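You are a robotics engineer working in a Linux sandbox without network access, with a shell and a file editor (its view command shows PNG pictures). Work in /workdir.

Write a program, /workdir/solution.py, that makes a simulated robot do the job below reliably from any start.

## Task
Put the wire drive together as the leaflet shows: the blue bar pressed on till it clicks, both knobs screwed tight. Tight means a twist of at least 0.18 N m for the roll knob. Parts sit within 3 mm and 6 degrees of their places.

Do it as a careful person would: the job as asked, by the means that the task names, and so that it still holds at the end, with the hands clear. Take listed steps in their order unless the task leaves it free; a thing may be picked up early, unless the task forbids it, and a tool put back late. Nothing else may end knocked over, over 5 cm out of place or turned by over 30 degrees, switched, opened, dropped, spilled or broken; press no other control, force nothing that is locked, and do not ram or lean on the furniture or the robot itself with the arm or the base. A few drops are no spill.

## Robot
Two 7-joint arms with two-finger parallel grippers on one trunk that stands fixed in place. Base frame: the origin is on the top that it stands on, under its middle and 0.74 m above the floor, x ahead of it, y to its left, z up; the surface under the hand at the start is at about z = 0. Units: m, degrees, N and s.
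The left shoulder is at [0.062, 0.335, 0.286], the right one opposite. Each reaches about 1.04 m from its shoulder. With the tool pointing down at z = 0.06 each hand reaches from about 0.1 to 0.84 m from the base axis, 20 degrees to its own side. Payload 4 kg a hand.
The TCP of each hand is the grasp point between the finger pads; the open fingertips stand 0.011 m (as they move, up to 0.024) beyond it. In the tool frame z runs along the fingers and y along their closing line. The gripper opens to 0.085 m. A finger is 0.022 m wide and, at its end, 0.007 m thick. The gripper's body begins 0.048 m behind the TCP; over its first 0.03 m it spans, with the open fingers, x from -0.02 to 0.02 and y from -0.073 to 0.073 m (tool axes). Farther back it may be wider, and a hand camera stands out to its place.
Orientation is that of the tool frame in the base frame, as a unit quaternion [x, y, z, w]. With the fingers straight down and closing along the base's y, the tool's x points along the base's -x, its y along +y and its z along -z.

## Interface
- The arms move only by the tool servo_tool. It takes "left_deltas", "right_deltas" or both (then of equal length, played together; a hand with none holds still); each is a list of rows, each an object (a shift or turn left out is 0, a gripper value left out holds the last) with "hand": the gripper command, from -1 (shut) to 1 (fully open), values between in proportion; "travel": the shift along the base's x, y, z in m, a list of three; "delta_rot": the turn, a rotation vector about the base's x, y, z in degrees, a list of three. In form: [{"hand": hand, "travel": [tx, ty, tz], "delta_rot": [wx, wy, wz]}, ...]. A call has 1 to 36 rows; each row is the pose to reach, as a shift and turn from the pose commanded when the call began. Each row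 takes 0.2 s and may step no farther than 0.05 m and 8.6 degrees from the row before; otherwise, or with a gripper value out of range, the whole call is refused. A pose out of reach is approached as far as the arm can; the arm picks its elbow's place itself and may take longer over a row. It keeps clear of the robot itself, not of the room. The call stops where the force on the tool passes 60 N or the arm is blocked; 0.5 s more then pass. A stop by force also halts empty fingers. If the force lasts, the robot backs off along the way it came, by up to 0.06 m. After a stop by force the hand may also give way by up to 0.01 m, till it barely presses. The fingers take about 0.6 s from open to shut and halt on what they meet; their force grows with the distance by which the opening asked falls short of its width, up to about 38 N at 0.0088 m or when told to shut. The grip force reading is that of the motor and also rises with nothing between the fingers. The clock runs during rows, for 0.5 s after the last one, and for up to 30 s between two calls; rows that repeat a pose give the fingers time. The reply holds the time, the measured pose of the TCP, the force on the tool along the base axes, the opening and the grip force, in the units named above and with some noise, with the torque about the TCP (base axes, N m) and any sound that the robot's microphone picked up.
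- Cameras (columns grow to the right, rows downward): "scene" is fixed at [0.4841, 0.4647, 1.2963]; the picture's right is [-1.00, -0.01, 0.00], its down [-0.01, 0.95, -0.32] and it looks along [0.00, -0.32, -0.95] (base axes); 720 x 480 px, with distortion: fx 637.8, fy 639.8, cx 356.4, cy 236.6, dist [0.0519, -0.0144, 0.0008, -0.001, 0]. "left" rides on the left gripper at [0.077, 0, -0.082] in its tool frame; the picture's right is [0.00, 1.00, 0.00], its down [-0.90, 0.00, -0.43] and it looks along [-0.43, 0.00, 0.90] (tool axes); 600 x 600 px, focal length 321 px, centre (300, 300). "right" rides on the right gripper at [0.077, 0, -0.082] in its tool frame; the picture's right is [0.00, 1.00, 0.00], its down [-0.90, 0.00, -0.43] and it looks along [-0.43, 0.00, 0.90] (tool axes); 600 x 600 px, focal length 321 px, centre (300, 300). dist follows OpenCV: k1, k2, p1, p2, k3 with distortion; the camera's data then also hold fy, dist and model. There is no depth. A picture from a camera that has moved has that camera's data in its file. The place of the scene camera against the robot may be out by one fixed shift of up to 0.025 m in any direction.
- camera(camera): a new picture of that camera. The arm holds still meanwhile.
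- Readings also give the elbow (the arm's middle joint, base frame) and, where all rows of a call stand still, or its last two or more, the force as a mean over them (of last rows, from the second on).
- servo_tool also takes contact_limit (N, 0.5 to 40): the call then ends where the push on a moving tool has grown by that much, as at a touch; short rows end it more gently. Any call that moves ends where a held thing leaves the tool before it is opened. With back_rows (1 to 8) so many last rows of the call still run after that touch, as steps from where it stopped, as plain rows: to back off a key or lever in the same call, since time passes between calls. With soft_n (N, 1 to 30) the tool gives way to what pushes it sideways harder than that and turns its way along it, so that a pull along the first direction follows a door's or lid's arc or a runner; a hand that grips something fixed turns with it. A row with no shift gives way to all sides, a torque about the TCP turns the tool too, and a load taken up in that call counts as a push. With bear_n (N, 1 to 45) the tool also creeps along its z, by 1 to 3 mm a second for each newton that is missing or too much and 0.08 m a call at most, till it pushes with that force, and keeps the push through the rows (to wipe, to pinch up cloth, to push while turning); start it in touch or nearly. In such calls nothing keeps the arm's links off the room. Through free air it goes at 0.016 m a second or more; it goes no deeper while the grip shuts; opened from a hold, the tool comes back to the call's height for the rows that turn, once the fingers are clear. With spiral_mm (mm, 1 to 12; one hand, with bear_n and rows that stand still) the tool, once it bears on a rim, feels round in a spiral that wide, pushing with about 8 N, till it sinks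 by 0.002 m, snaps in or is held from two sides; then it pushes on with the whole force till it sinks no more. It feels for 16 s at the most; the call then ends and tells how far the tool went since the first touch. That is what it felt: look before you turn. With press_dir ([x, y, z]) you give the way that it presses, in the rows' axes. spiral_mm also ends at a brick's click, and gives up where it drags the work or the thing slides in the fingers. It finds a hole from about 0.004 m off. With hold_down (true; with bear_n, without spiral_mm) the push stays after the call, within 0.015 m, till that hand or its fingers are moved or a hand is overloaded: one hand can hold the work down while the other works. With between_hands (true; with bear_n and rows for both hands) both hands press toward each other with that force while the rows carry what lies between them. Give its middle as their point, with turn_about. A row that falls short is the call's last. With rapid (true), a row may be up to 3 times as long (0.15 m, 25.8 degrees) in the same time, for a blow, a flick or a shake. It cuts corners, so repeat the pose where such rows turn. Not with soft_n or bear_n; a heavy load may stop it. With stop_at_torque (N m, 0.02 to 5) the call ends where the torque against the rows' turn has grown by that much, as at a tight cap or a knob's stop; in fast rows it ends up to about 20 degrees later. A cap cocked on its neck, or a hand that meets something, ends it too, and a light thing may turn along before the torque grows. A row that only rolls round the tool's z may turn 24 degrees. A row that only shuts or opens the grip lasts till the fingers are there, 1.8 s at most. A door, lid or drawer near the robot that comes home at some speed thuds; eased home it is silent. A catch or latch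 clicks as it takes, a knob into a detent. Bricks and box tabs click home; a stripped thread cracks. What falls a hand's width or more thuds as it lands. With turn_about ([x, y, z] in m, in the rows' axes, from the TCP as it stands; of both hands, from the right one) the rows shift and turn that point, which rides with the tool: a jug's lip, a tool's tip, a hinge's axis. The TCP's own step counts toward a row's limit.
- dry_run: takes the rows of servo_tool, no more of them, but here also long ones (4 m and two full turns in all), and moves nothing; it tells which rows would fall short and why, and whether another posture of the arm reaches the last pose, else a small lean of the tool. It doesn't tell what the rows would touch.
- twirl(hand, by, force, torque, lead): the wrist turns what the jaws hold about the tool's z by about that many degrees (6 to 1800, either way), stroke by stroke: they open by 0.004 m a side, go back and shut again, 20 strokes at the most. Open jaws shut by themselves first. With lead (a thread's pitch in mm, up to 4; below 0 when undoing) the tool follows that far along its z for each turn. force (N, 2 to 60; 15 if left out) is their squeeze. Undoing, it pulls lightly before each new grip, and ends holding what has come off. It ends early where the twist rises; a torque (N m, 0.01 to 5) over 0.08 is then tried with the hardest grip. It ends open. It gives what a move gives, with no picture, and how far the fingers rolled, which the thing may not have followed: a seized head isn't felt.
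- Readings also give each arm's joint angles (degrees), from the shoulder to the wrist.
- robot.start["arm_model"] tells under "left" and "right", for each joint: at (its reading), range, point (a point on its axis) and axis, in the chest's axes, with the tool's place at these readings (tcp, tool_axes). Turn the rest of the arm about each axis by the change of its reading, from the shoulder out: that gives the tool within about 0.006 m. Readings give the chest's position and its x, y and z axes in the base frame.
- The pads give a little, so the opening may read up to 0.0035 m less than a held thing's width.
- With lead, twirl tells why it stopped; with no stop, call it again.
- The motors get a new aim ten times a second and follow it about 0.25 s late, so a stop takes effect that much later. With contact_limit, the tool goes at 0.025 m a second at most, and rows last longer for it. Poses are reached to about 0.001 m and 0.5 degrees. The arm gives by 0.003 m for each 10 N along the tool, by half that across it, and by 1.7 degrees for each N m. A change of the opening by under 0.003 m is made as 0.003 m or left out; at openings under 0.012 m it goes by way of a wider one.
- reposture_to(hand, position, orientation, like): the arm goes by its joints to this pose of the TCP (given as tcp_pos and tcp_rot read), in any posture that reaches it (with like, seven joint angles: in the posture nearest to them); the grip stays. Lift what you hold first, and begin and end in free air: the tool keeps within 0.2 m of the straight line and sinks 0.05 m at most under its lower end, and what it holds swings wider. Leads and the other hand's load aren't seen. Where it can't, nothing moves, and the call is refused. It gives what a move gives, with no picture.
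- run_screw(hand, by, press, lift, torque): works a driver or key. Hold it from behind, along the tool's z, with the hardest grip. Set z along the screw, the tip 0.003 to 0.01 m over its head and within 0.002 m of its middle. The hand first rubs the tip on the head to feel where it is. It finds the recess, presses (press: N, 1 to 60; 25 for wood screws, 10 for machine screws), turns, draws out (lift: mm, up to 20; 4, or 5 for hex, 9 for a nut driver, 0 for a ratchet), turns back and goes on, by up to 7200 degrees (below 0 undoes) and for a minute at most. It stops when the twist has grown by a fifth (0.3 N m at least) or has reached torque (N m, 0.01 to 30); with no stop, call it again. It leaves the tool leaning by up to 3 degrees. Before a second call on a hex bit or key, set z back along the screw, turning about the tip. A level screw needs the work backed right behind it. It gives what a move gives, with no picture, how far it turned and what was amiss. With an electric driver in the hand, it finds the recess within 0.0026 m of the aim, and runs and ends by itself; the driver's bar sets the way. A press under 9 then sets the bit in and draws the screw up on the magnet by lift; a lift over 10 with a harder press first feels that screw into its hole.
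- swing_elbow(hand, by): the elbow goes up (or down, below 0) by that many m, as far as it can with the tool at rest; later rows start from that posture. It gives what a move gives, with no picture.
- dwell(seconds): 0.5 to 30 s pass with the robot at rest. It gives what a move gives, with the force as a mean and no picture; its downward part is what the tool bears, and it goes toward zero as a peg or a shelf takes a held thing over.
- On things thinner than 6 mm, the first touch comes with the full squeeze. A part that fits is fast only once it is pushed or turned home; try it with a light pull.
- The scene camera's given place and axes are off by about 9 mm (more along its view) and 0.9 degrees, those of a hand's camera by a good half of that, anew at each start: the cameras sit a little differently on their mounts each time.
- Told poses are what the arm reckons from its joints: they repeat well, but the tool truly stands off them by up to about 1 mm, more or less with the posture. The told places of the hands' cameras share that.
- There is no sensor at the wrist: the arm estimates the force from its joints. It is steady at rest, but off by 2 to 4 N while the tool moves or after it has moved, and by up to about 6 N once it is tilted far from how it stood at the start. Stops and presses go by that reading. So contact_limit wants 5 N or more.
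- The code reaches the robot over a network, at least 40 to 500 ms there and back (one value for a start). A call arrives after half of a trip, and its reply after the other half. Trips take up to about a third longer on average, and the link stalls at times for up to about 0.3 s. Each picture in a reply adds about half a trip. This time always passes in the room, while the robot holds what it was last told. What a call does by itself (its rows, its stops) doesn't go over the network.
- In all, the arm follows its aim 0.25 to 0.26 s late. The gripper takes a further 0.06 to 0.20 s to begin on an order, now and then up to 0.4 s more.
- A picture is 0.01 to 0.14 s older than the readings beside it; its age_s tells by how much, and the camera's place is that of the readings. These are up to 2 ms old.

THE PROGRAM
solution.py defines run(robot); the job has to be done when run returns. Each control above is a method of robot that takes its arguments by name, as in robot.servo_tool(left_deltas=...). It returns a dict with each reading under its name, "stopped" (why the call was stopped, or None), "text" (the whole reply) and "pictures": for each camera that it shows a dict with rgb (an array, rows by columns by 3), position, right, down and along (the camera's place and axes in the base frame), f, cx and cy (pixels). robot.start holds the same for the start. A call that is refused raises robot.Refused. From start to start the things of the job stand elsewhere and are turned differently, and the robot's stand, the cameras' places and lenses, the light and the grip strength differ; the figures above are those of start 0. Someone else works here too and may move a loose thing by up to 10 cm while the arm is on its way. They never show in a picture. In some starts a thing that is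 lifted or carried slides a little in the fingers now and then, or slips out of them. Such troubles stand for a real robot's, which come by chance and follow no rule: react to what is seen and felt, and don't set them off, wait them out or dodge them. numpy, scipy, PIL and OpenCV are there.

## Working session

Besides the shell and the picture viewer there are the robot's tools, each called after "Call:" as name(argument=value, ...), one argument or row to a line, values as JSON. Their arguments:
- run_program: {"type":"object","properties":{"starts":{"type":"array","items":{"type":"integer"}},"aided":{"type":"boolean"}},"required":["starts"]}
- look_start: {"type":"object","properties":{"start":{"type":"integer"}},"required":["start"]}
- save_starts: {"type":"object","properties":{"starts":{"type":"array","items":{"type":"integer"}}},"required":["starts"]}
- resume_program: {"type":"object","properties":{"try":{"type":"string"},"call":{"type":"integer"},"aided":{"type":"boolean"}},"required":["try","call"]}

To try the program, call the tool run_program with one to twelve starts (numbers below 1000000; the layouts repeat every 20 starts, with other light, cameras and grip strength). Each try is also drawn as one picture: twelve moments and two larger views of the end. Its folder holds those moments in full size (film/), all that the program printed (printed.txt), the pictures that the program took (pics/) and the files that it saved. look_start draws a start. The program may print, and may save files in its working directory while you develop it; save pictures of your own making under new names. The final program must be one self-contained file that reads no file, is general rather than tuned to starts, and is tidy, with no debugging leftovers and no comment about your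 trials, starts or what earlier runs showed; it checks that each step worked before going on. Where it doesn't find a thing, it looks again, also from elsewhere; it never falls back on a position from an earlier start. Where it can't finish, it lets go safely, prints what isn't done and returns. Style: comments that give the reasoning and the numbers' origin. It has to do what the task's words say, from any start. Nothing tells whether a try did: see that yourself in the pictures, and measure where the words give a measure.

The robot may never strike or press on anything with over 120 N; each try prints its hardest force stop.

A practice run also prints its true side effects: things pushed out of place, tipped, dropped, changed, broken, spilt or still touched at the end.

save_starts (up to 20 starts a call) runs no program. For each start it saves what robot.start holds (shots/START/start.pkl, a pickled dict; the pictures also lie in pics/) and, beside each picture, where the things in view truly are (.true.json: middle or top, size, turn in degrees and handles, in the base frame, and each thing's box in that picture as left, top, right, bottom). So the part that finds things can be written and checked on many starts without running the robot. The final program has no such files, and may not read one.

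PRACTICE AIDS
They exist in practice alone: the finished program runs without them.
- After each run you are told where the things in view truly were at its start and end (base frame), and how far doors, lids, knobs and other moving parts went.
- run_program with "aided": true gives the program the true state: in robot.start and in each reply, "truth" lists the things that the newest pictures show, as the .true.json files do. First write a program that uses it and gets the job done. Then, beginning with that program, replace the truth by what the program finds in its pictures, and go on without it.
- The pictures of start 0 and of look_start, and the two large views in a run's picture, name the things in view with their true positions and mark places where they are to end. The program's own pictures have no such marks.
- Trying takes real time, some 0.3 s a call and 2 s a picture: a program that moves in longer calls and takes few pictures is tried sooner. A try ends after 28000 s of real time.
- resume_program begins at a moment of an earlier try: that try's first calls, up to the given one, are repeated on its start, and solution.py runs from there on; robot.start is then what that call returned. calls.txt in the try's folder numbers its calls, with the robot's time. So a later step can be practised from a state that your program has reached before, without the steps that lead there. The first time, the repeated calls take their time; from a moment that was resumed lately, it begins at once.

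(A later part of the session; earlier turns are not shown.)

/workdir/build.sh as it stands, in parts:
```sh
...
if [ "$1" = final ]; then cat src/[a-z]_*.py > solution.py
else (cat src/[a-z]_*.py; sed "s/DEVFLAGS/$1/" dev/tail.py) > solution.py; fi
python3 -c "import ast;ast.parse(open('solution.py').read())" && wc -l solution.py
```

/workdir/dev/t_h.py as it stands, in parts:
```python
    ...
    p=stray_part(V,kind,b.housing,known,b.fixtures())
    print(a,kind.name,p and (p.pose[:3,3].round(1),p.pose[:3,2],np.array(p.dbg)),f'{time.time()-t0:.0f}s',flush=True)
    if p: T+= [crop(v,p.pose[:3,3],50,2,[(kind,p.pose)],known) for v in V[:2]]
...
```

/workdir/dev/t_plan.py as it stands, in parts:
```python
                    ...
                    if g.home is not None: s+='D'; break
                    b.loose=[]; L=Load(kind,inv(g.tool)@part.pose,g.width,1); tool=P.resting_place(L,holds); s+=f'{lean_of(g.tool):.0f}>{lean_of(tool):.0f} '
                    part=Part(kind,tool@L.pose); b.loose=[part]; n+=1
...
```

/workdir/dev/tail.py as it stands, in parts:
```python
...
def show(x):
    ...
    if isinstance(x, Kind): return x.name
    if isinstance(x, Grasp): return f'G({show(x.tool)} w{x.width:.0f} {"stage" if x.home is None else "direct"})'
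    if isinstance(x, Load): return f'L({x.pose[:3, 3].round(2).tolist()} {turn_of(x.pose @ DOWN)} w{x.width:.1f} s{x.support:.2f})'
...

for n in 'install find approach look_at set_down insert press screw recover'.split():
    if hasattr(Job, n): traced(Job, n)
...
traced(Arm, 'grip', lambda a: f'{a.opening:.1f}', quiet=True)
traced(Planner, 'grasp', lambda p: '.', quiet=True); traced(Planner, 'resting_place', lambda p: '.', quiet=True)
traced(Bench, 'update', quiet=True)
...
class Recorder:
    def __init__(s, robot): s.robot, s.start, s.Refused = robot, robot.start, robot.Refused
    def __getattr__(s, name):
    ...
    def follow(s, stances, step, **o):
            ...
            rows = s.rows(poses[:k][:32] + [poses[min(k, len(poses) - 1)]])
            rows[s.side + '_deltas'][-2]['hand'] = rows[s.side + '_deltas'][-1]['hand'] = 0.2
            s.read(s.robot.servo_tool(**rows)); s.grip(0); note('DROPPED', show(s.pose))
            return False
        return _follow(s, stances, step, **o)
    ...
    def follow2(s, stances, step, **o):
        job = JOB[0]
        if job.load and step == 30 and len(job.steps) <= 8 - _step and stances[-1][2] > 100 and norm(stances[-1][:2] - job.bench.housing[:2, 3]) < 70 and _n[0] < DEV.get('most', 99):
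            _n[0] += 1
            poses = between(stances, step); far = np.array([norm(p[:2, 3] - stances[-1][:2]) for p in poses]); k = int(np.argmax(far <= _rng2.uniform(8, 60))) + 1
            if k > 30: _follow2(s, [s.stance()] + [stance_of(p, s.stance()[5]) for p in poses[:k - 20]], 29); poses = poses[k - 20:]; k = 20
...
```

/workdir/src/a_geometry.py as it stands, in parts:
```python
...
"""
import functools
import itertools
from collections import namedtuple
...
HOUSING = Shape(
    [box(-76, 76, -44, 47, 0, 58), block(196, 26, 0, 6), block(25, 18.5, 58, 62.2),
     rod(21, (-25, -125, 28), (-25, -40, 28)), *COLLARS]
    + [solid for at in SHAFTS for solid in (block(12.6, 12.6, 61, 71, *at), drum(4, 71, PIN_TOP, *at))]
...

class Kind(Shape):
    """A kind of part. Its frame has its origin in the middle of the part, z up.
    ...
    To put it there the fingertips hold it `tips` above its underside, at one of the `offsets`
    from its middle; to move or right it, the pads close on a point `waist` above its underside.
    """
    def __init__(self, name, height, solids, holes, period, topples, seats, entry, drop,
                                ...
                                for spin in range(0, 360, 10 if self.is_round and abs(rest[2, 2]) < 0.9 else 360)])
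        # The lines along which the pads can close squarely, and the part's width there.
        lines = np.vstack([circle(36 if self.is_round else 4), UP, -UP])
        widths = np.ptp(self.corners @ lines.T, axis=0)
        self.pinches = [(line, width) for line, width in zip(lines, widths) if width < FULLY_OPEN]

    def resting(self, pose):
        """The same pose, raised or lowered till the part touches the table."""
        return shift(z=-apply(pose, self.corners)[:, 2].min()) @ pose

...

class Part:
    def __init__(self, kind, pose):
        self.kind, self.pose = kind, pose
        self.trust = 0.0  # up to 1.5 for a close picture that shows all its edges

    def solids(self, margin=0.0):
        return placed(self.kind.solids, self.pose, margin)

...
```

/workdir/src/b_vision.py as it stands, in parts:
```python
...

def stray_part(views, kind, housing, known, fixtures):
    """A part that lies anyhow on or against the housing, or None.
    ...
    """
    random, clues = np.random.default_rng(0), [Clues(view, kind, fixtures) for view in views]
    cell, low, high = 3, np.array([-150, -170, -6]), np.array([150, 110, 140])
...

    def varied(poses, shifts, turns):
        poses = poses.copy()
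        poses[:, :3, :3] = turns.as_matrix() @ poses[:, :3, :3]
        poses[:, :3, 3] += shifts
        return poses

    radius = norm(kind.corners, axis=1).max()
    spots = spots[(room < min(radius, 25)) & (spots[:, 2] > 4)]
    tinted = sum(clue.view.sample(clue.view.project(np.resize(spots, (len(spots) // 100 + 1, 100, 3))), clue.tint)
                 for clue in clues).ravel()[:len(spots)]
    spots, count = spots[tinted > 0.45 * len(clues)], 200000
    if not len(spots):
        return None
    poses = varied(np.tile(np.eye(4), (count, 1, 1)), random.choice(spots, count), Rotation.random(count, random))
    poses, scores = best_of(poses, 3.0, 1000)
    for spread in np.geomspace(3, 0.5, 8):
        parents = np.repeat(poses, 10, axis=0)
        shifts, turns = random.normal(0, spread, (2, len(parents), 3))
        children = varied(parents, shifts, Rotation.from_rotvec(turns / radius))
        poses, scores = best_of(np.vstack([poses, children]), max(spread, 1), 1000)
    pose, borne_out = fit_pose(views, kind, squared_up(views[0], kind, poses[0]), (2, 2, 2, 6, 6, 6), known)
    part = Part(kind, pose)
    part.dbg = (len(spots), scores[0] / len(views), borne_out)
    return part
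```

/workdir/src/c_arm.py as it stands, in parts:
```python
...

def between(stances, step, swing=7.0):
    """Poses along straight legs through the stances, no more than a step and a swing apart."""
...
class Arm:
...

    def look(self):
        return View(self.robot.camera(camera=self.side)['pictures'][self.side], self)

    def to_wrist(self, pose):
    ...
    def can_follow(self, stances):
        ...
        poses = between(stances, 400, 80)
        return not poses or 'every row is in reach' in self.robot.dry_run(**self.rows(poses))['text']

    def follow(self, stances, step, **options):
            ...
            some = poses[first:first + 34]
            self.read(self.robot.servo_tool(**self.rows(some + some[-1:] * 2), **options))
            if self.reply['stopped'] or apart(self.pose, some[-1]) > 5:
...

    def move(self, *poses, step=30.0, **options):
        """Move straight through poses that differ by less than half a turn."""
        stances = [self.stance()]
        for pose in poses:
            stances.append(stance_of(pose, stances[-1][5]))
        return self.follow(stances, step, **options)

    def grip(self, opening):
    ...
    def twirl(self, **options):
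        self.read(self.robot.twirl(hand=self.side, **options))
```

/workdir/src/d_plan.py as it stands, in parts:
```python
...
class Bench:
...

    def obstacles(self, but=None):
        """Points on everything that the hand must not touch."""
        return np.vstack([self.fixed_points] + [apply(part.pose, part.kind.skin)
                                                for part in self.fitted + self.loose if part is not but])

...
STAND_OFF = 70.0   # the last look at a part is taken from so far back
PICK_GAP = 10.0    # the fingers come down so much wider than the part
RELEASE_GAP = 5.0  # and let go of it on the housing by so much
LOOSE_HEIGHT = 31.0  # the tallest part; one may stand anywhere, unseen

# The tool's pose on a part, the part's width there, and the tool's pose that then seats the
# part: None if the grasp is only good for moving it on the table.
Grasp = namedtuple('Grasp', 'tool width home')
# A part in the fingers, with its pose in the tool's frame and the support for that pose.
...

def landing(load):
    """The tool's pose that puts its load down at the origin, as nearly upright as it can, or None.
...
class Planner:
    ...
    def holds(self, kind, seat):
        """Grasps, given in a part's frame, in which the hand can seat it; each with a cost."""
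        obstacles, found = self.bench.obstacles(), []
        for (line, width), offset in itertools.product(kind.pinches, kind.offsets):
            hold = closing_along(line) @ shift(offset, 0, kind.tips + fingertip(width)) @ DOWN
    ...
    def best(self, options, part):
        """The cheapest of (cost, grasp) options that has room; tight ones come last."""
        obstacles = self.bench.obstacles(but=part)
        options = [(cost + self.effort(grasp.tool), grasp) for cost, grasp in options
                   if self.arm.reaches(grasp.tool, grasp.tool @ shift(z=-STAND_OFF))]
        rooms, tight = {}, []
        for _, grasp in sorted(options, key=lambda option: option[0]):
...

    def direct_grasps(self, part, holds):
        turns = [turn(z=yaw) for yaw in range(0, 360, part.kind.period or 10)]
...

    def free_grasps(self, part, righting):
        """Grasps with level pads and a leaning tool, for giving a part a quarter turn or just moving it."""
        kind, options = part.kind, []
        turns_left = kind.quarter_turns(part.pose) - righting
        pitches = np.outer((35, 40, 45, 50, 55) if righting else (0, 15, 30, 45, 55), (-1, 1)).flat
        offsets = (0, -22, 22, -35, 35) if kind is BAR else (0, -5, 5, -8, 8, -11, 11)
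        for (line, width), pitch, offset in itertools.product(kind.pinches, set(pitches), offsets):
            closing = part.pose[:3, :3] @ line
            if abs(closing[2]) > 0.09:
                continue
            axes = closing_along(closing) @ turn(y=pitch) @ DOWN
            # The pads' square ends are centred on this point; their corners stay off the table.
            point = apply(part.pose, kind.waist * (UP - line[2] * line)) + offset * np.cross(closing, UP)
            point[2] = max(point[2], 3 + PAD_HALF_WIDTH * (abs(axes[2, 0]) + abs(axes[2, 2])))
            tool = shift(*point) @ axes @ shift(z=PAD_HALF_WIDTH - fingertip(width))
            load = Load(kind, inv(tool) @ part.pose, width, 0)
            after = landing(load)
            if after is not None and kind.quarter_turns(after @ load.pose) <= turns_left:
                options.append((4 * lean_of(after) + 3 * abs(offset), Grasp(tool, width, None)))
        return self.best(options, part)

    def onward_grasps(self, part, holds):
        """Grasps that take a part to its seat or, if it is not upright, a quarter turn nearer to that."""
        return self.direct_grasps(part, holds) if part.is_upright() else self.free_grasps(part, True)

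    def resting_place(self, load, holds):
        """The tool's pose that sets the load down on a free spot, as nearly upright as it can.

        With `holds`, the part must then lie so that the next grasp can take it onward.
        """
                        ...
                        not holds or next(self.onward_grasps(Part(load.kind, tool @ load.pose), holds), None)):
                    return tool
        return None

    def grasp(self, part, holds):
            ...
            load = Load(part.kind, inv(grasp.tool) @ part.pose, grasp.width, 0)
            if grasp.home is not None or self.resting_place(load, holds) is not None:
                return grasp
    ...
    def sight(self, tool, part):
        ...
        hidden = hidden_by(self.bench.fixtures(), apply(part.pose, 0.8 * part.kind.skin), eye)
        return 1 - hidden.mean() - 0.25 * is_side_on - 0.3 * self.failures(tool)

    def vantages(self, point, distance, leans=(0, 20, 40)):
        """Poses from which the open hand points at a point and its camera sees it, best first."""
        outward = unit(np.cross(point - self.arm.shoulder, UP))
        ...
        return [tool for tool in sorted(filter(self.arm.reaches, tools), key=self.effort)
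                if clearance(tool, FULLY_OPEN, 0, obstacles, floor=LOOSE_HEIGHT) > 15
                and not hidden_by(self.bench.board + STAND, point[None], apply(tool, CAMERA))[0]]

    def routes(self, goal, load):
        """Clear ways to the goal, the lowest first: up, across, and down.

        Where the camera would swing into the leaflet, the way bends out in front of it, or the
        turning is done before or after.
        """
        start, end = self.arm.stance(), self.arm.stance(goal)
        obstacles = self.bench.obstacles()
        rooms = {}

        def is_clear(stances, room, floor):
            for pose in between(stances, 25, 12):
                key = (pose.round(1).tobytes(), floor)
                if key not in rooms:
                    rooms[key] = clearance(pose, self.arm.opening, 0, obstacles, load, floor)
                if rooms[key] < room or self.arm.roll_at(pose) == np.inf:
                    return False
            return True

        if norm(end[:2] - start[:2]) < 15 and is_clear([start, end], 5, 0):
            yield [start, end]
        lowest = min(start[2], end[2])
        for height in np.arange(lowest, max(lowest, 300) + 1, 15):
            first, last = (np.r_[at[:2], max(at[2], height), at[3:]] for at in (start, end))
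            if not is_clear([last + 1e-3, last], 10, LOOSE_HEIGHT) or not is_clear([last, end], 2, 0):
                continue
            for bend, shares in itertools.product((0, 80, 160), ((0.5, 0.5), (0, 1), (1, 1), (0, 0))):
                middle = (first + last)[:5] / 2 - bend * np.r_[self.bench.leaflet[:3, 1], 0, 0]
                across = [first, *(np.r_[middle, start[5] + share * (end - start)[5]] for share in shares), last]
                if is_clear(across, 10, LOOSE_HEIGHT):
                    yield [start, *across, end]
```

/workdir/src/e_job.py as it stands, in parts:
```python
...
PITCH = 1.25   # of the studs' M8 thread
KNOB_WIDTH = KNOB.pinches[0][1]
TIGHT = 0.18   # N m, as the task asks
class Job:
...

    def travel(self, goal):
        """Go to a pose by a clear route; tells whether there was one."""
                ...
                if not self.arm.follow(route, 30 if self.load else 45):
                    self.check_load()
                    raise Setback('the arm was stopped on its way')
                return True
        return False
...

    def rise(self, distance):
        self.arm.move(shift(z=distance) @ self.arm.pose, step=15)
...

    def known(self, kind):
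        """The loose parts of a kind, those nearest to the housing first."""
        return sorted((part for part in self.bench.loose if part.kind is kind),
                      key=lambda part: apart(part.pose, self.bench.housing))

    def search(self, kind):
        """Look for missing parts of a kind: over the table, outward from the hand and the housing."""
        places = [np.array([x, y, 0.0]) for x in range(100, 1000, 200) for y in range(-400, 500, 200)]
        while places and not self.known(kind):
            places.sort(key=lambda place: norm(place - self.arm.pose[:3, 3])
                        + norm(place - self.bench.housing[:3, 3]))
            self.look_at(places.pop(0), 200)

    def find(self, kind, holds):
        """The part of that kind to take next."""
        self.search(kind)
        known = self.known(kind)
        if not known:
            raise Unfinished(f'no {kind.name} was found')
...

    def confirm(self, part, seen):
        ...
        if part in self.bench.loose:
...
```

View /workdir/pics/t.png

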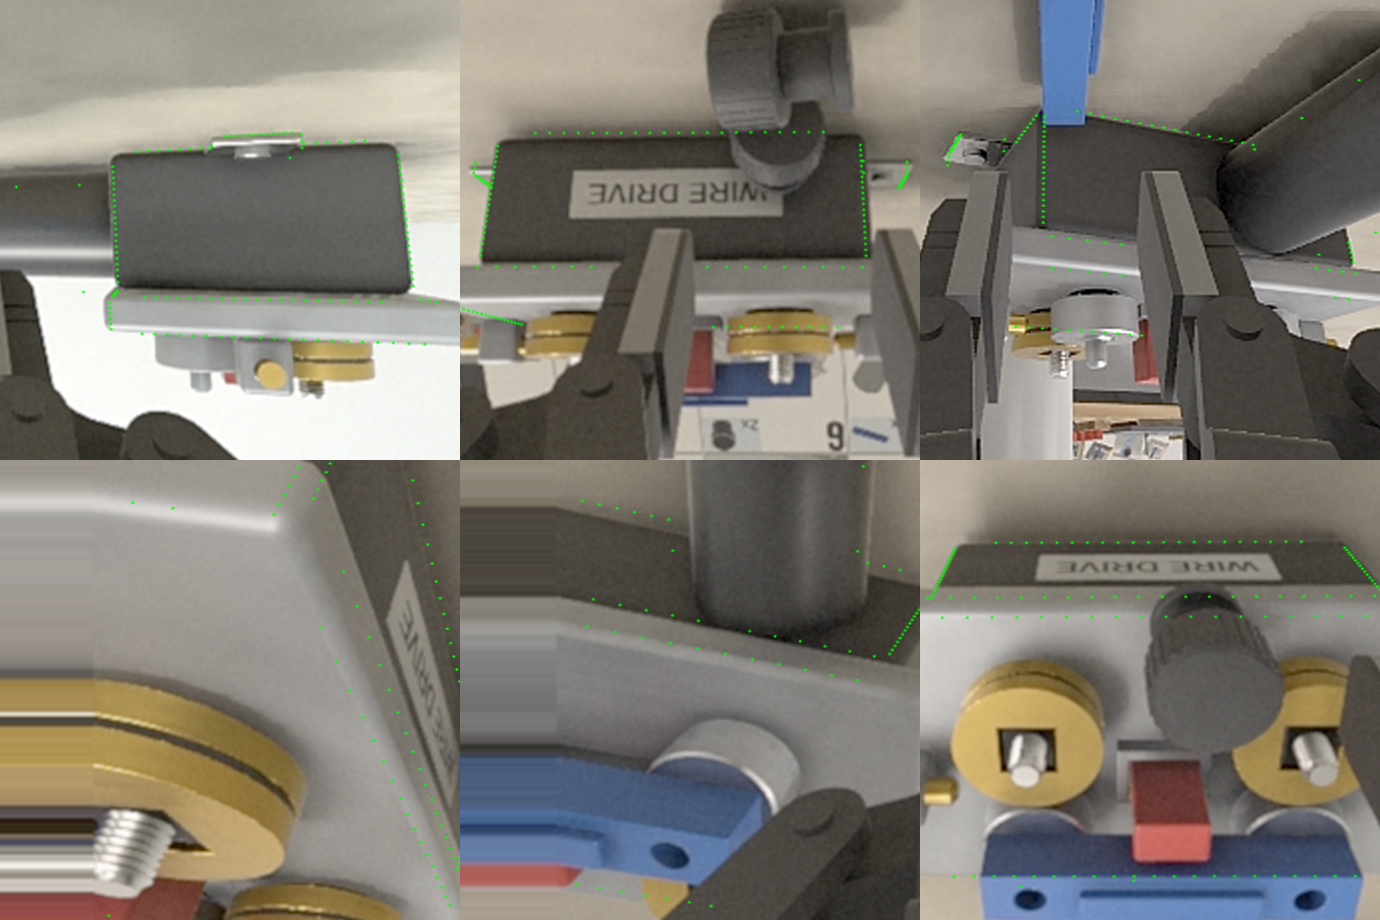

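```bash
cd /workdir && cat > /tmp/e.py <<'EOF'
exec(open('/workdir/dev/sub.py').read())
A,B,C,D,E=['src/'+f for f in('a_geometry.py','b_vision.py','c_arm.py','d_plan.py','e_job.py')]
# ---- geometry
sub(A,'''    [box(-76, 76, -44, 47, 0, 58), block(196, 26, 0, 6), block(25, 18.5, 58, 62.2),
     rod(21, (-25, -125, 28), (-25, -40, 28)), *COLLARS]''','''    [box(-76, 76, -44, 47, 48, 58), box(-64, 64, -42, 40, 0, 48), block(172, 22, 0, 5),
     rod(21, (-25, -125, 28), (-25, -40, 28)), block(25, 18.5, 58, 62.2), *COLLARS]''')
swap(A,'        # The lines along which the pads can close squarely','    def resting(self','''        lines = np.vstack([circle(36 if self.is_round else 4), UP, -UP])
        skin = np.vstack([solid.skin(1) for solid in self.solids])
        self.pinches = [Pinch(line, np.ptp(self.corners @ line),
                              [skin[along > along.max() - 0.1] for along in (skin @ line, skin @ -line)])
                        for line in lines if np.ptp(self.corners @ line) < FULLY_OPEN]

''')
sub(A,'''class Kind(Shape):''','''# A line along which the pads can close squarely, a part's width there, and where each pad can touch it.
Pinch = namedtuple('Pinch', 'line width faces')


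class Kind(Shape):''')
sub(A,'''from its middle; to move or right it, the pads close''','''from its middle; to right it, the pads close''')
swap(A,'class Part:','    def solids(self, margin','''class Part:
    def __init__(self, kind, pose, trust=0.0, is_perched=False):
        self.kind, self.pose = kind, pose
        self.trust = trust  # up to 1.5 for one close picture that shows all its edges
        self.is_perched = is_perched  # on or against the housing, rather than flat on the table

''')
# ---- vision
swap(B,'def stray_part(',None,'''def varied(poses, shifts, turns):
    poses = poses.copy()
    poses[:, :3, :3] = turns.as_matrix() @ poses[:, :3, :3]
    poses[:, :3, 3] += shifts
    return poses


def perched_part(views, kind, housing, known, fixtures):
    """A part that lies anyhow on or against the housing, or None.

    Random poses close to the known solids are scored, and the best of them are varied ever less.
    """
    random, clues = np.random.default_rng(), [Clues(view, kind, fixtures) for view in views]
    radius, cell, corner = norm(kind.corners, axis=1).max(), 3, np.array([-150, -170, -6])
    grid = corner + cell * np.moveaxis(np.indices((100, 94, 48)), 0, -1)
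    spots = apply(housing, grid.reshape(-1, 3))
    room = functools.reduce(np.minimum, (solid.distance(spots) for solid in known))
    is_free = ((room > 0) & (spots[:, 2] > 0)).reshape(grid.shape[:3])
    tinted = np.mean([clue.view.sample(clue.view.project(spots.reshape(len(grid), -1, 3)), clue.tint)
                      for clue in clues], axis=0)
    spots = spots[(room < min(radius, 25)) & (spots[:, 2] > 4) & (tinted.ravel() > 0.45)]

    def possible(poses):
        cores = (inv(housing) @ poses)[:, :3] @ np.c_[kind.core, np.ones(len(kind.core))].T
        cells = np.round((cores - corner[:, None]) / cell).astype(int).swapaxes(0, 1)
        return poses[is_free.ravel()[np.ravel_multi_index(cells, is_free.shape, mode='clip')].all(1)]

    def ranked(poses, blur):
        scores = [sum(clue.scores(poses[first:first + 5000], blur) for clue in clues)
                  for first in range(0, len(poses), 5000)]
        return poses[np.argsort(-np.concatenate([[], *scores]))]

    count = min(100 * len(spots), 200000)
    seeds = ranked(possible(varied(np.tile(np.eye(4), (count, 1, 1)), random.choice(spots, count),
                                   Rotation.random(count, random))), 3.0) if count else []
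    for _ in range(4):
        poses = seeds[:500]
        if not len(poses):
            break
        for spread in np.geomspace(3, 0.5, 8):
            shifts, turns = random.normal(0, spread, (2, 12 * len(poses), 3))
            children = varied(np.repeat(poses, 12, axis=0), shifts, Rotation.from_rotvec(turns / radius))
            poses = ranked(np.vstack([poses, possible(children)]), max(spread, 1))[:500]
        pose, borne_out = fit_pose(views, kind, squared_up(views[0], kind, poses[0]), (2, 2, 2, 6, 6, 6), known)
        if borne_out > 0.62 and len(possible(pose[None])):
            return Part(kind, pose, borne_out * len(views), is_perched=True)
        seeds = seeds[norm(seeds[:, :3, 3] - pose[:3, 3], axis=1) > 20]
    return None
''')
# ---- arm
sub(C,'''    def look(self):
        return View(self.robot.camera(camera=self.side)['pictures'][self.side], self)
''','''    def ask(self, control, **arguments):
        try:
            return getattr(self.robot, control)(**arguments)
        except self.robot.Refused as refusal:
            raise Setback(f'the robot refused: {refusal}') from refusal

    def look(self):
        return View(self.ask('camera', camera=self.side)['pictures'][self.side], self)
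''')
s=open('/workdir/'+C).read()
s=s.replace("self.robot.dry_run(**","self.ask('dry_run', **").replace("self.robot.servo_tool(**","self.ask('servo_tool', **").replace("self.robot.twirl(hand","self.ask('twirl', hand")
open('/workdir/'+C,'w').write(s)
sub(C,'''    def move(self, *poses, step=30.0, **options):
        """Move straight through poses that differ by less than half a turn."""
        stances = [self.stance()]
        for pose in poses:
            stances.append(stance_of(pose, stances[-1][5]))
        return self.follow(stances, step, **options)
''','''    def move(self, *poses, step=30.0, **options):
        return self.follow(going_on([self.stance()], poses), step, **options)
''')
sub(C,'''def between(stances''','''def going_on(stances, poses):
    """The stances, followed by those of poses that differ by less than half a turn."""
    for pose in poses:
        stances = [*stances, stance_of(pose, stances[-1][5])]
    return stances


def between(stances''')
# ---- plan
sub(D,'''    def obstacles(self, but=None):''','''    def solids(self):
        return placed(HOUSING.solids, self.housing) + [solid for part in self.fitted + self.loose
                                                       for solid in part.solids()]

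    def obstacles(self, but=None):''')
sub(D,'''PICK_GAP = 10.0    # the fingers come down so much wider than the part
RELEASE_GAP = 5.0  # and let go of it on the housing by so much''','''PICK_GAP = 10.0    # the fingers come down so much wider than the part
NARROW_GAP = 5.0   # or so much where there is little room, as on the housing''')
sub(D,'''# The tool's pose on a part, the part's width there, and the tool's pose that then seats the
# part: None if the grasp is only good for moving it on the table.
Grasp = namedtuple('Grasp', 'tool width home')''','''# The tool's pose on a part, the part's width there, and the tool's pose that then seats the
# part: None if the grasp is only good for moving it to a free spot.
Grasp = namedtuple('Grasp', 'tool width home gap', defaults=[PICK_GAP])''')
sub(D,'''def landing(load):''','''def purchase(pinch, in_tool):
    """How far inside the rims of both pads a part is touched."""
    tip, depths = fingertip(pinch.width), []
    for face in pinch.faces:
        x, _, z = apply(in_tool, face).T
        depths.append(np.minimum(PAD_HALF_WIDTH - np.abs(x), tip - z).max())
    return min(depths)


def landing(load):''')
sub(D,'for (line, width), offset in itertools.product(kind.pinches, kind.offsets):','for (line, width, _), offset in itertools.product(kind.pinches, kind.offsets):')
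swap(D,'        rooms, tight = {}, []','    def direct_grasps','''        options.sort(key=lambda option: option[0])
        rooms, given = {}, set()
        for gap, least in ((PICK_GAP, 4), (PICK_GAP, 1), (NARROW_GAP, 0.5)):
            for _, grasp in options:
                key = grasp.tool.round(2).tobytes()
                if (key, gap) not in rooms:
                    # The fingertips come near the table on purpose, so it counts as lower.
                    rooms[key, gap] = min(clearance(grasp.tool @ shift(z=-back), grasp.width, gap, obstacles, floor=-2)
                                          for back in (0, STAND_OFF / 3, STAND_OFF))
                if rooms[key, gap] > least and key not in given:
                    given.add(key)
                    yield grasp._replace(gap=gap)

''')
swap(D,'    def free_grasps(self, part, righting):','    def onward_grasps','''    def free_grasps(self, part, righting):
        """Grasps with a leaning tool, for giving a part a quarter turn or just moving it."""
        kind, options = part.kind, []
        turns_left = 2 if part.is_perched else kind.quarter_turns(part.pose) - righting
        pitches = set(np.outer((35, 40, 45, 50, 55) if righting else (0, 15, 30, 45, 55), (-1, 1)).flat)
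        offsets = (0, -22, 22, -35, 35) if kind is BAR else (0, -5, 5, -8, 8, -11, 11)
        lifts = (0, 4, 8, 12) if part.is_perched else (0,)
        waist = kind.waist if righting or kind is KNOB else 0
        for pinch in kind.pinches:
            closing = part.pose[:3, :3] @ pinch.line
            if abs(closing[2]) > (0.6 if part.is_perched else 0.09):
                continue
            frame = closing_along(closing) @ turn(x=np.degrees(np.arcsin(closing[2])) * part.is_perched)
            middle = apply(part.pose, waist * (UP - pinch.line[2] * pinch.line))
            for pitch, offset, lift in itertools.product(pitches, offsets, lifts):
                axes = frame @ turn(y=pitch) @ DOWN
                # The pads' square ends are centred on this point; their corners stay off the table.
                point = middle + apply(frame, np.array([offset, 0, lift]))
                point[2] = max(point[2], 3 + PAD_HALF_WIDTH * (abs(axes[2, 0]) + abs(axes[2, 2])))
                tool = shift(*point) @ axes @ shift(z=PAD_HALF_WIDTH - fingertip(pinch.width))
                load = Load(kind, inv(tool) @ part.pose, pinch.width, 0)
                depth = purchase(pinch, load.pose)
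                after = landing(load) if depth > 3 and self.arm.reaches(tool) else None
                if after is not None and kind.quarter_turns(after @ load.pose) <= turns_left:
                    cost = 4 * lean_of(after) + 3 * abs(offset) + 15 * max(8 - depth, 0)
                    options.append((cost, Grasp(tool, pinch.width, None)))
        return self.best(options, part)

''')
sub(D,'''        return self.direct_grasps(part, holds) if part.is_upright() else self.free_grasps(part, True)''','''        if part.is_perched:
            return iter(())
        return self.direct_grasps(part, holds) if part.is_upright() else self.free_grasps(part, True)''')
sub(D,'''    def resting_place(self, load, holds):
        """The tool's pose that sets the load down''','''    def resting_places(self, load, holds):
        """Poses of the tool that set the load down''')
sub(D,'''                    return tool
        return None
''','''                    yield tool
                    break
''')
sub(D,'''self.resting_place(load, holds) is not None:''','''next(self.resting_places(load, holds), None) is not None:''')
sub(D,'''        return 1 - hidden.mean() - 0.25 * is_side_on - 0.3 * self.failures(tool)''','''        is_flat = unit(eye - part.pose[:3, 3])[2] < 0.5
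        return 1 - hidden.mean() - 0.25 * is_side_on - 0.5 * is_flat - 0.3 * self.failures(tool)''')
sub(D,'''                if clearance(tool, FULLY_OPEN, 0, obstacles, floor=LOOSE_HEIGHT) > 15
''','''                if min(clearance(tool, 0, gap, obstacles, floor=LOOSE_HEIGHT) for gap in (25, FULLY_OPEN)) > 10
''')
sub(D,'"""Poses from which the open hand points at a point','"""Poses from which the hand, open or shut, points at a point')
swap(D,'    def routes(self, goal, load):',None,'''    def routes(self, goal, load):
        """Clear ways to the goal, the lowest first: up, across, and down.

        Where the camera would swing into the leaflet, the way bends out in front of it, or the
        turning is done before or after.
        """
        start, end = self.arm.stance(), self.arm.stance(goal)
        obstacles, rooms = self.bench.obstacles(), {}

        def room_at(pose, floor):
            key = (pose.round(1).tobytes(), floor)
            if key not in rooms:
                is_reached = self.arm.roll_at(pose) < np.inf
                rooms[key] = clearance(pose, self.arm.opening, 0, obstacles, load, floor) if is_reached else -99
            return rooms[key]

        def is_clear(stances, room, floor, step=25):
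            return all(room_at(pose, floor) >= room for pose in between(stances, step, 12))

        def top(stance, height):
            """The end of a clear way up: straight, back along the tool, or flatter still."""
            pose, climb = pose_of(stance), max(height - stance[2], 0)
            for slant in (0, 1, 2):
                way = climb * (UP + slant * (pose[:3, 2] / pose[2, 2] - UP))
                if is_clear([stance, stance + np.r_[way, 0, 0, 0]], min(room_at(pose, -9) - 1, 2), -9, 10):
                    return stance + np.r_[way, 0, 0, 0]
            return None

        if norm(end[:2] - start[:2]) < 15 and is_clear([start, end], 5, 0, 10):
            yield [start, end]
        lowest = min(start[2], end[2])
        for height in np.arange(lowest, max(lowest, 300) + 1, 15):
            first, last = top(start, height), top(end, height)
            if first is None:  # a part that is hooked on something can still only leave upward
                first = np.r_[start[:2], height, start[3:]]
            if last is None or room_at(pose_of(last), LOOSE_HEIGHT) < 10:
                continue
            for bend, shares in itertools.product((0, 80, 160), ((0.5, 0.5), (0, 1), (1, 1), (0, 0))):
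                middle = (first + last)[:5] / 2 - bend * np.r_[self.bench.leaflet[:3, 1], 0, 0]
                across = [first, *(np.r_[middle, start[5] + share * (end - start)[5]] for share in shares), last]
                if is_clear(across, 10, LOOSE_HEIGHT):
                    yield [start, *across, end]
''')
# ---- job
sub(E,'KNOB.pinches[0][1]','KNOB.pinches[0].width')
swap(E,'    def travel(self, goal):','    def rise(','''    def travel(self, goal, *onward):
        """Go to a pose by a clear route from which the arm can go onward; tells whether there was one."""
        for route in itertools.islice(self.planner.routes(goal, self.load), 6):
            if self.arm.can_follow(going_on(route, onward)):
                if not self.arm.follow(route, 30 if self.load else 45):
                    self.check_load()
                    raise Setback('the arm was stopped on its way')
                return True
        return False

    def go(self, goal):
        if not self.travel(goal):
            raise Setback('there is no clear way')

''')
swap(E,'    def known(self, kind):','    def confirm(','''    def known(self, kind):
        return [part for part in self.bench.loose if part.kind is kind]

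    def search_housing(self, kind):
        """Unless all loose parts of a kind have been seen well, look for one that fell on the housing."""
        def is_missing():
            return sum(part.trust > 0.6 for part in self.known(kind)) < sum(step is kind for step, _ in self.steps)

        views = self.circle(apply(self.bench.housing, 60 * UP), [110] * 4) if is_missing() else []
        for view in views:
            self.bench.update(view)
        if views and is_missing():
            part = perched_part(views, kind, self.bench.housing, self.bench.solids(), self.bench.fixtures())
            self.bench.loose += [part] if part else []

    def find(self, kind, seat, holds):
        """The part of that kind to take next; searches the table if none is known."""
        places = [np.array([x, y, 0.0]) for x in range(100, 1000, 200) for y in range(-400, 500, 200)]
        while not self.known(kind):
            if not places:
                raise Setback(f'no {kind.name} was found')
            places.sort(key=lambda place: norm(place - self.arm.pose[:3, 3]) + 2 * norm(place - seat[:3, 3]))
            self.look_at(places.pop(0), 200)
        known = sorted(self.known(kind), key=lambda part: (not part.is_perched, apart(part.pose, seat)))
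        return next((part for part in known[:-1] if part.is_perched or self.planner.grasp(part, holds)), known[-1])

''')
sub(E,'''        is_confirmed = False
''','''        is_confirmed = part.is_perched  # such a part has just been seen from all sides
''')
sub(E,'''            is_in_view = grasp and self.planner.sight(stand_off, part) > 0.8''','''            is_in_view = grasp and not part.is_perched and self.planner.sight(stand_off, part) > 0.8''')
sub(E,'''            self.arm.grip(grasp.width + PICK_GAP)
            left =''','''            self.arm.grip(grasp.width + grasp.gap)
            left =''')
sub(E,'if not self.travel(stand_off):','if not self.travel(stand_off, grasp.tool):')
swap(E,'        arrived = self.arm.move(grasp.tool @ shift(z=-55)','    def grips(','''        self.arm.move(grasp.tool @ shift(z=-55), grasp.tool, step=5, contact_limit=10)
        # The arm gives by 3 mm for 10 N, so falling short tells of a lighter touch, too.
        arrived = not self.arm.reply['stopped'] and apart(self.arm.pose, grasp.tool) < 2.2
        self.bench.loose.remove(part)
        if arrived:
            self.arm.grip(0)
        if not arrived or not self.grips(grasp.width):
            self.arm.grip(grasp.width + grasp.gap)
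            self.arm.move(grasp.tool @ shift(z=-STAND_OFF), step=15)
            self.planner.failed.append(grasp.tool)
            raise Setback(f'the fingers missed the {kind.name}')
        # The pads centre the part and may turn it, but one on the table still stands on it.
        view = self.arm.look()
        centred = view.tool @ shift(y=-(inv(view.tool) @ part.pose)[1, 3]) @ inv(view.tool) @ part.pose
        if part.is_perched:
            pose, borne_out = fit_pose([view], kind, centred, (2, 1, 1, 1, 4, 1), axes=view.tool)
        else:
            pose, borne_out = fit_pose([view], kind, squared_up(view, kind, centred), (2, 2, 0.2, 0, 0, 4))
        self.load = Load(kind, inv(view.tool) @ pose, self.arm.opening, borne_out)

''')
swap(E,'        tool = self.planner.resting_place(self.load, holds)','        self.check_load()\n        self.arm.move(shift(z=-1)','''        places = itertools.chain(*(itertools.islice(self.planner.resting_places(self.load, wish), 6)
                                   for wish in (holds, None)))
        for tool in places:
            if self.travel(shift(z=45) @ tool, tool, tool @ shift(z=-STAND_OFF)):
                break
        else:
            raise Setback(f'there is no place for the {self.load.kind.name}')
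''')
sub(E,'''            self.arm.move(shift(z=kind.drop) @ home, step=2, contact_limit=8)
''','''            self.check_load()
            self.arm.move(shift(z=kind.drop) @ home, step=2, contact_limit=8)
''')
sub(E,'self.find(kind, holds)','self.find(kind, seat, holds)')
sub(E,'''        holds = self.planner.holds(kind, seat)
        for _ in range(5):
''','''        for _ in range(6):
            holds = self.planner.holds(kind, seat)
''')
sub(D,'''        obstacles, found = self.bench.obstacles(), []
''','''        obstacles, found = self.bench.obstacles(*(part for part in self.bench.loose if part.is_perched)), []
''')
sub(D,'''    def obstacles(self, but=None):
        """Points on everything that the hand must not touch."""''','''    def obstacles(self, *left_out):
        """Points on everything that the hand must not touch."""''')
sub(D,'if part is not but])','if part not in left_out])')
sub(D,'self.bench.obstacles(but=part)','self.bench.obstacles(part)')
swap(E,'    def install(self, kind, seat):',None,'''    def install(self, kind, seat):
        """Bring one part to its seat and fasten it, going on each time from what a picture shows."""
        height, fast, presses, trouble = None, kind not in (BAR, KNOB), 0, 'it does not stay in its place'
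        for attempt in range(14):
            try:
                if height is None or presses == 2:  # what two presses do not seat is taken off again
                    if attempt:
                        self.search_housing(kind)
                    presses = 0
                    fast = self.bring(kind, seat)
                elif kind is KNOB:
                    fast = self.screw(seat, max(height, 0))
                else:
                    presses += 1
                    fast = self.press(kind, seat, height) or fast
                height = self.height_over(kind, seat)
            except Setback as setback:
                height, trouble = self.recover(kind, seat), setback
            if fast and height is not None and height < 1.5:
                self.bench.fitted.append(Part(kind, seat))
                return
        raise Unfinished(f'the {kind.name} could not be fitted: {trouble}')

    def recover(self, kind, seat):
        """Get clear, put down what is held, and see where things are; returns the part's height over its seat."""
        where = self.arm.pose[:3, 3] * [1, 1, 0]
        with contextlib.suppress(Setback):
            if self.arm.pose[2, 3] < 130 and norm(where[:2] - self.bench.housing[:2, 3]) < 80:
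                self.rise(50)
            if self.load:
                self.set_down()
            elif norm(where[:2] - seat[:2, 3]) < 40:
                return self.height_over(kind, seat)
            else:
                self.look_at(where, 150)
        return None

    def withdraw(self):
        """Put down whatever is still held, and lift the hand clear."""
        with contextlib.suppress(Setback):
            if self.load:
                self.set_down()
            if self.planner:
                self.travel(self.upright_tool(np.r_[self.arm.pose[:2, 3], 250]))


def run(robot):
    job = Job(robot)
    try:
        job.do()
    except (Unfinished, Setback) as reason:
        print(f'Stopped: {reason}. Not done:', ', '.join(kind.name for kind, _ in job.steps))
    job.withdraw()
''')
sub(E,'''    def press(self, kind, seat, height, forces):
        """Press a part's top with the fingertips, ever harder till something is heard."""''','''    def press(self, kind, seat, height):
        """Press a part's top with the fingertips, the bar ever harder; tells whether it clicked."""''')
sub(E,'        for force in forces:\n','        for force in (30, 38, 45) if kind is BAR else (10,):  # push fits take up to 30 N\n')
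sub(A,'import functools\n','import contextlib\nimport functools\n')
for f in (D,E):
    s=open('/workdir/'+f).read().replace('RELEASE_GAP','NARROW_GAP'); open('/workdir/'+f,'w').write(s)
sub('dev/tail.py',"; traced(Planner, 'resting_place', lambda p: '.', quiet=True)","; traced(None, 'perched_part', lambda v: '.', quiet=True)")
sub('dev/tail.py',"'install find approach","'install search_housing find approach")
sub('dev/tail.py','''w{x.width:.0f} {"stage"''','''w{x.width:.0f}+{x.gap:.0f} {"stage"''')
sub('dev/t_plan.py','P.resting_place(L,holds)','next(P.resting_places(L,holds))')
sub('dev/t_h.py','stray_part(','perched_part(')
sub('dev/t_h.py','np.array(p.dbg)),f\'{time.time()-t0:.0f}s\',flush=True)','''p.trust/4),f'{time.time()-t0:.0f}s',flush=True)
    if p:
        class R: start=r.tape[V[-1].n-2][2]
        arm=Arm(R,r.side); P=Planner(arm,b); b.loose=[p]; t0=time.time(); seat=b.housing@[s for k in KINDS for s in k.seats][done]
        g=P.grasp(p,P.holds(kind,seat)); print('     ',g and (stance_of(g.tool),g.width,g.gap),f'{time.time()-t0:.0f}s',flush=True)''')
sub('dev/tail.py',"def __init__(s, robot): s.robot","def __init__(s, robot): s.robot")
EOF
python3 /tmp/e.py; (python3 dev/t_h.py pics/t1.png 106:0 108:0 109:-1 110:-1 111:0 113:0 &  python3 dev/t_h.py pics/t2.png 117:0 116:-1 109:0 110:0 110:2 115:0; wait)
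```

```text
106:0 pressure roll (array([494. ,   3.9,  81. ]), array([ 0.11,  0.49, -0.87]), np.float64(0.8976502258520783)) 8s
117:0 pressure roll None 12s
      (array([494.41,   5.38, 104.22, -29.27,   6.59,  77.61]), np.float64(30.0), 10.0) 10s
116:-1 drive roll None 11s
108:0 drive roll (array([490.8,  33.3,  75.3]), array([ 0.24, -0.75, -0.62]), np.float64(0.9612094072465799)) 8s
      (array([492.85,  27.31,  90.23,  28.39,   9.69, 108.28]), np.float64(35.863009131302846), 10.0) 2s
109:-1 drive roll (array([565.3,  36.2,  75.1]), array([0.01, 0.74, 0.67]), np.float64(0.9237464689265537)) 6s
      (array([563.72,  30.02,  90.  ,  29.64,  -6.03,  86.57]), np.float64(35.86300913130284), 10.0) 2s
109:0 drive roll None 15s
110:-1 roll knob (array([583.4,  96.5,  72.8]), array([-0.  ,  0.01,  1.  ]), np.float64(0.8252527516954344)) 8s
      (array([583.2 ,  96.72, 102.29,  -0.22,  -0.43,  62.75]), np.float64(26.89725684847713), 10.0) 4s
110:0 roll knob None 13s
111:0 wire guide (array([540.2,  31.2,  63.1]), array([ 0.41,  0.91, -0.02]), np.float64(0.962207529298291)) 9s
      (array([540.41,  31.67,  88.14,  -0.99,   0.44, 156.08]), np.float64(25.999999999999996), 10.0) 3s
110:2 roll knob (array([585.6,  94.8,  72.9]), array([-0.  ,  0.01,  1.  ]), np.float64(0.847812823759641)) 9s
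      (array([ 585.51,   94.96,  102.45,   -0.13,   -0.25, -116.71]), np.float64(27.0), 10.0) 4s
113:0 roll knob (array([619.5,  33.6,  87.7]), array([0.  , 0.01, 1.  ]), np.float64(0.8407135174899604)) 8s
      (array([619.55,  33.64, 109.17,   0.01,   0.01,  62.68]), np.float64(26.897256848477127), 10.0) 4s
115:0 keeper bar None 11s
```

```bash
cd /workdir && cat > /tmp/e.py <<'EOF'
exec(open('/workdir/dev/sub.py').read())
sub('src/b_vision.py','default_rng()','default_rng(0)')
sub('dev/tail.py',"and _n[0] < DEV.get('most', 99):\n            _n[0] += 1","and len(job.steps) not in _n:\n            _n.append(len(job.steps))")
sub('dev/tail.py',"_rng2.uniform(8, 60)","_rng2.uniform(*DEV.get('far', (8, 60)))")
sub('dev/tail.py',"rows[s.side + '_deltas'][-2]['hand'] = rows[s.side + '_deltas'][-1]['hand'] = 0.2\n            s.read(s.robot.servo_tool(**rows)); s.grip(0); note('DROPPED', show(s.pose))\n            if","rows[s.side + '_deltas'][-2]['hand'] = rows[s.side + '_deltas'][-1]['hand'] = 2 * (job.load.width + 9) / 85 - 1\n            s.read(s.robot.servo_tool(**rows)); s.grip(0); note('DROPPED', show(s.pose))\n            if")
swap('src/e_job.py','    def withdraw(self):','def run(robot)','''    def withdraw(self):
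        """Put down whatever is still held, at worst right where it is, and lift the hand clear."""
        with contextlib.suppress(Setback):
            if self.load:
                self.set_down()
        with contextlib.suppress(Setback):
            if self.load:
                self.arm.move(shift(z=-self.arm.pose[2, 3]) @ self.arm.pose, step=4, contact_limit=6)
                self.let_go(PICK_GAP)
            if self.planner:
                self.travel(self.upright_tool(np.r_[self.arm.pose[:2, 3], 250]))


''')
EOF
python3 /tmp/e.py; ./build.sh "noscrew=1,litter=[0],far=(3,55)"; rm -rf runs/018_start4 runs/019*
```

```text
1905 solution.py
```

Call:
run_program(
  starts=[120,121,124,125],
)

```text
start 120: the program ran to its end; ended at 546 s after 124 calls; force stops 0; side effects: none; picture: runs/021_start120/film.png
truly, at the start (base frame, m): drive roll middle [0.586, -0.111, 0.006], turned 59.0 degrees; pressure roll middle [0.393, 0.044, 0.006], turned -6.0 degrees; drive roll middle [0.267, 0.137, 0.006], turned 83.0 degrees; pressure roll middle [0.36, 0.1, 0.006], turned -108.0 degrees; wire guide middle [0.643, -0.129, 0.013], turned -128.0 degrees; roll knob middle [0.705, -0.105, 0.016], turned -89.0 degrees; roll knob middle [0.291, 0.031, 0.016], turned -168.0 degrees; keeper bar middle [0.38, -0.04, 0.008], turned 81.0 degrees; leaflet middle [0.592, -0.31, 0.133], turned 173.0 degrees
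truly, at the end (base frame, m): drive roll middle [0.563, 0.001, 0.076], turned 1.0 degrees; pressure roll middle [0.393, 0.044, 0.006], turned -6.0 degrees; drive roll middle [0.267, 0.137, 0.006], turned 83.0 degrees; pressure roll middle [0.36, 0.1, 0.006], turned -108.0 degrees; wire guide middle [0.53, 0.0, 0.071], turned 0.0 degrees; roll knob middle [0.705, -0.105, 0.016], turned -89.0 degrees; roll knob middle [0.291, 0.031, 0.016], turned -168.0 degrees; keeper bar middle [0.38, -0.04, 0.008], turned 81.0 degrees; leaflet middle [0.592, -0.31, 0.133], turned 173.0 degrees
Stopped: the drive roll could not be fitted: no way to take the drive roll was found. Not done: drive roll, drive roll, pressure roll, pressure roll, keeper bar, roll knob, roll knob
124 calls, 916 s; ['the wire guide slipped out', 'the drive roll slipped out', 'no way to take the drive roll was found', 'Unfinished the drive roll could not be fitted: no way to take the drive roll was found']

start 121: the program ran to its end; ended at 2329 s after 1210 calls; force stops 0; side effects: none; picture: runs/021_start121/film.png
truly, at the start (base frame, m): drive roll middle [0.693, -0.054, 0.006], turned -162.0 degrees; pressure roll middle [0.35, -0.093, 0.006], turned 158.0 degrees; drive roll middle [0.278, -0.075, 0.006], turned 16.0 degrees; pressure roll middle [0.485, 0.152, 0.006], turned -42.0 degrees; wire guide middle [0.792, -0.008, 0.013], turned 88.0 degrees; roll knob middle [0.701, 0.027, 0.016], turned -88.0 degrees; roll knob middle [0.461, -0.063, 0.016], turned 86.0 degrees; leaflet middle [0.611, -0.256, 0.133], turned 171.0 degrees
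truly, at the end (base frame, m): drive roll middle [0.496, 0.069, 0.067], turned 88.0 degrees; pressure roll middle [0.564, 0.034, 0.067], turned 46.0 degrees; drive roll middle [0.564, 0.069, 0.067], turned -91.0 degrees; pressure roll middle [0.299, -0.126, 0.015], turned -49.0 degrees; wire guide middle [0.528, 0.05, 0.073], turned 0.0 degrees; roll knob middle [0.701, 0.027, 0.016], turned -88.0 degrees; roll knob middle [0.461, -0.063, 0.016], turned 86.0 degrees; keeper bar middle [0.176, 0.058, 0.008], turned 126.0 degrees; leaflet middle [0.611, -0.256, 0.133], turned 171.0 degrees
Stopped: the pressure roll could not be fitted: no pressure roll was found. Not done: pressure roll, keeper bar, roll knob, roll knob
1210 calls, 2738 s; ['the wire guide slipped out', 'the drive roll slipped out', 'the fingers missed the drive roll', 'the pressure roll slipped out', 'the pressure roll is not where it was', 'no pressure roll was found', 'Unfinished the pressure roll could not be fitted: no pressure roll was found']

start 124: the program ran to its end; ended at 1430 s after 709 calls; force stops 0; side effects: none; picture: runs/021_start124/film.png
truly, at the start (base frame, m): drive roll middle [0.239, 0.116, 0.006], turned -47.0 degrees; pressure roll middle [0.38, -0.053, 0.006], turned -76.0 degrees; drive roll middle [0.492, -0.076, 0.006], turned -14.0 degrees; pressure roll middle [0.153, -0.104, 0.006], turned -166.0 degrees; wire guide middle [0.316, 0.05, 0.013], turned -52.0 degrees; roll knob middle [0.071, 0.095, 0.016], turned 103.0 degrees; roll knob middle [0.358, -0.151, 0.016], turned 146.0 degrees; keeper bar middle [0.382, -0.333, 0.008], turned -2.0 degrees; leaflet middle [0.491, 0.166, 0.133], turned -46.0 degrees
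truly, at the end (base frame, m): drive roll middle [0.224, -0.039, 0.067], turned 45.0 degrees; pressure roll middle [0.075, 0.101, 0.015], turned -8.0 degrees; drive roll middle [0.272, -0.087, 0.067], turned 43.0 degrees; pressure roll middle [0.249, -0.015, 0.067], turned -85.0 degrees; wire guide middle [0.262, -0.05, 0.071], turned 135.0 degrees; roll knob middle [0.043, 0.096, 0.016], turned 103.0 degrees; roll knob middle [0.358, -0.151, 0.016], turned 146.0 degrees; keeper bar middle [0.382, -0.333, 0.008], turned -2.0 degrees; leaflet middle [0.491, 0.166, 0.133], turned -46.0 degrees
Stopped: the pressure roll could not be fitted: no pressure roll was found. Not done: pressure roll, keeper bar, roll knob, roll knob
709 calls, 1914 s; ['the wire guide slipped out', 'the drive roll is not where it was', 'the drive roll slipped out', 'the pressure roll slipped out', 'no pressure roll was found', 'the pressure roll is not where it was', 'Unfinished the pressure roll could not be fitted: no pressure roll was found']

start 125: the program ran to its end; ended at 696 s after 2589 calls; force stops 0; side effects: wd drive1 is still touched; picture: runs/021_start125/film.png
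truly, at the start (base frame, m): drive roll middle [0.234, 0.148, 0.006], turned 132.0 degrees; pressure roll middle [0.082, 0.028, 0.006], turned -144.0 degrees; drive roll middle [0.416, -0.18, 0.006], turned 154.0 degrees; pressure roll middle [0.185, -0.099, 0.006], turned -76.0 degrees; wire guide middle [0.319, 0.063, 0.013], turned 173.0 degrees; roll knob middle [0.151, -0.144, 0.016], turned -150.0 degrees; roll knob middle [0.396, -0.098, 0.016], turned -38.0 degrees; keeper bar middle [0.289, -0.314, 0.008], turned -92.0 degrees; leaflet middle [0.492, 0.155, 0.133], turned -47.0 degrees
truly, at the end (base frame, m): drive roll middle [0.224, -0.039, 0.067], turned 44.0 degrees; pressure roll middle [0.082, 0.028, 0.006], turned -144.0 degrees; drive roll middle [0.252, 0.154, 0.018], turned -109.0 degrees; pressure roll middle [0.185, -0.099, 0.006], turned -76.0 degrees; wire guide middle [0.263, -0.045, 0.076], turned -50.0 degrees; roll knob middle [0.151, -0.144, 0.016], turned -150.0 degrees; roll knob middle [0.396, -0.098, 0.016], turned -38.0 degrees; keeper bar middle [0.289, -0.314, 0.008], turned -92.0 degrees; leaflet middle [0.492, 0.155, 0.133], turned -47.0 degrees
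Stopped: the drive roll could not be fitted: no drive roll was found. Not done: drive roll, pressure roll, pressure roll, keeper bar, roll knob, roll knob
2589 calls, 1913 s; ['the wire guide slipped out', 'the drive roll slipped out', 'the fingers missed the drive roll', 'no way to take the drive roll was found', 'there is no place for the drive roll', 'no drive roll was found', 'Unfinished the drive roll could not be fitted: no drive roll was found']
```

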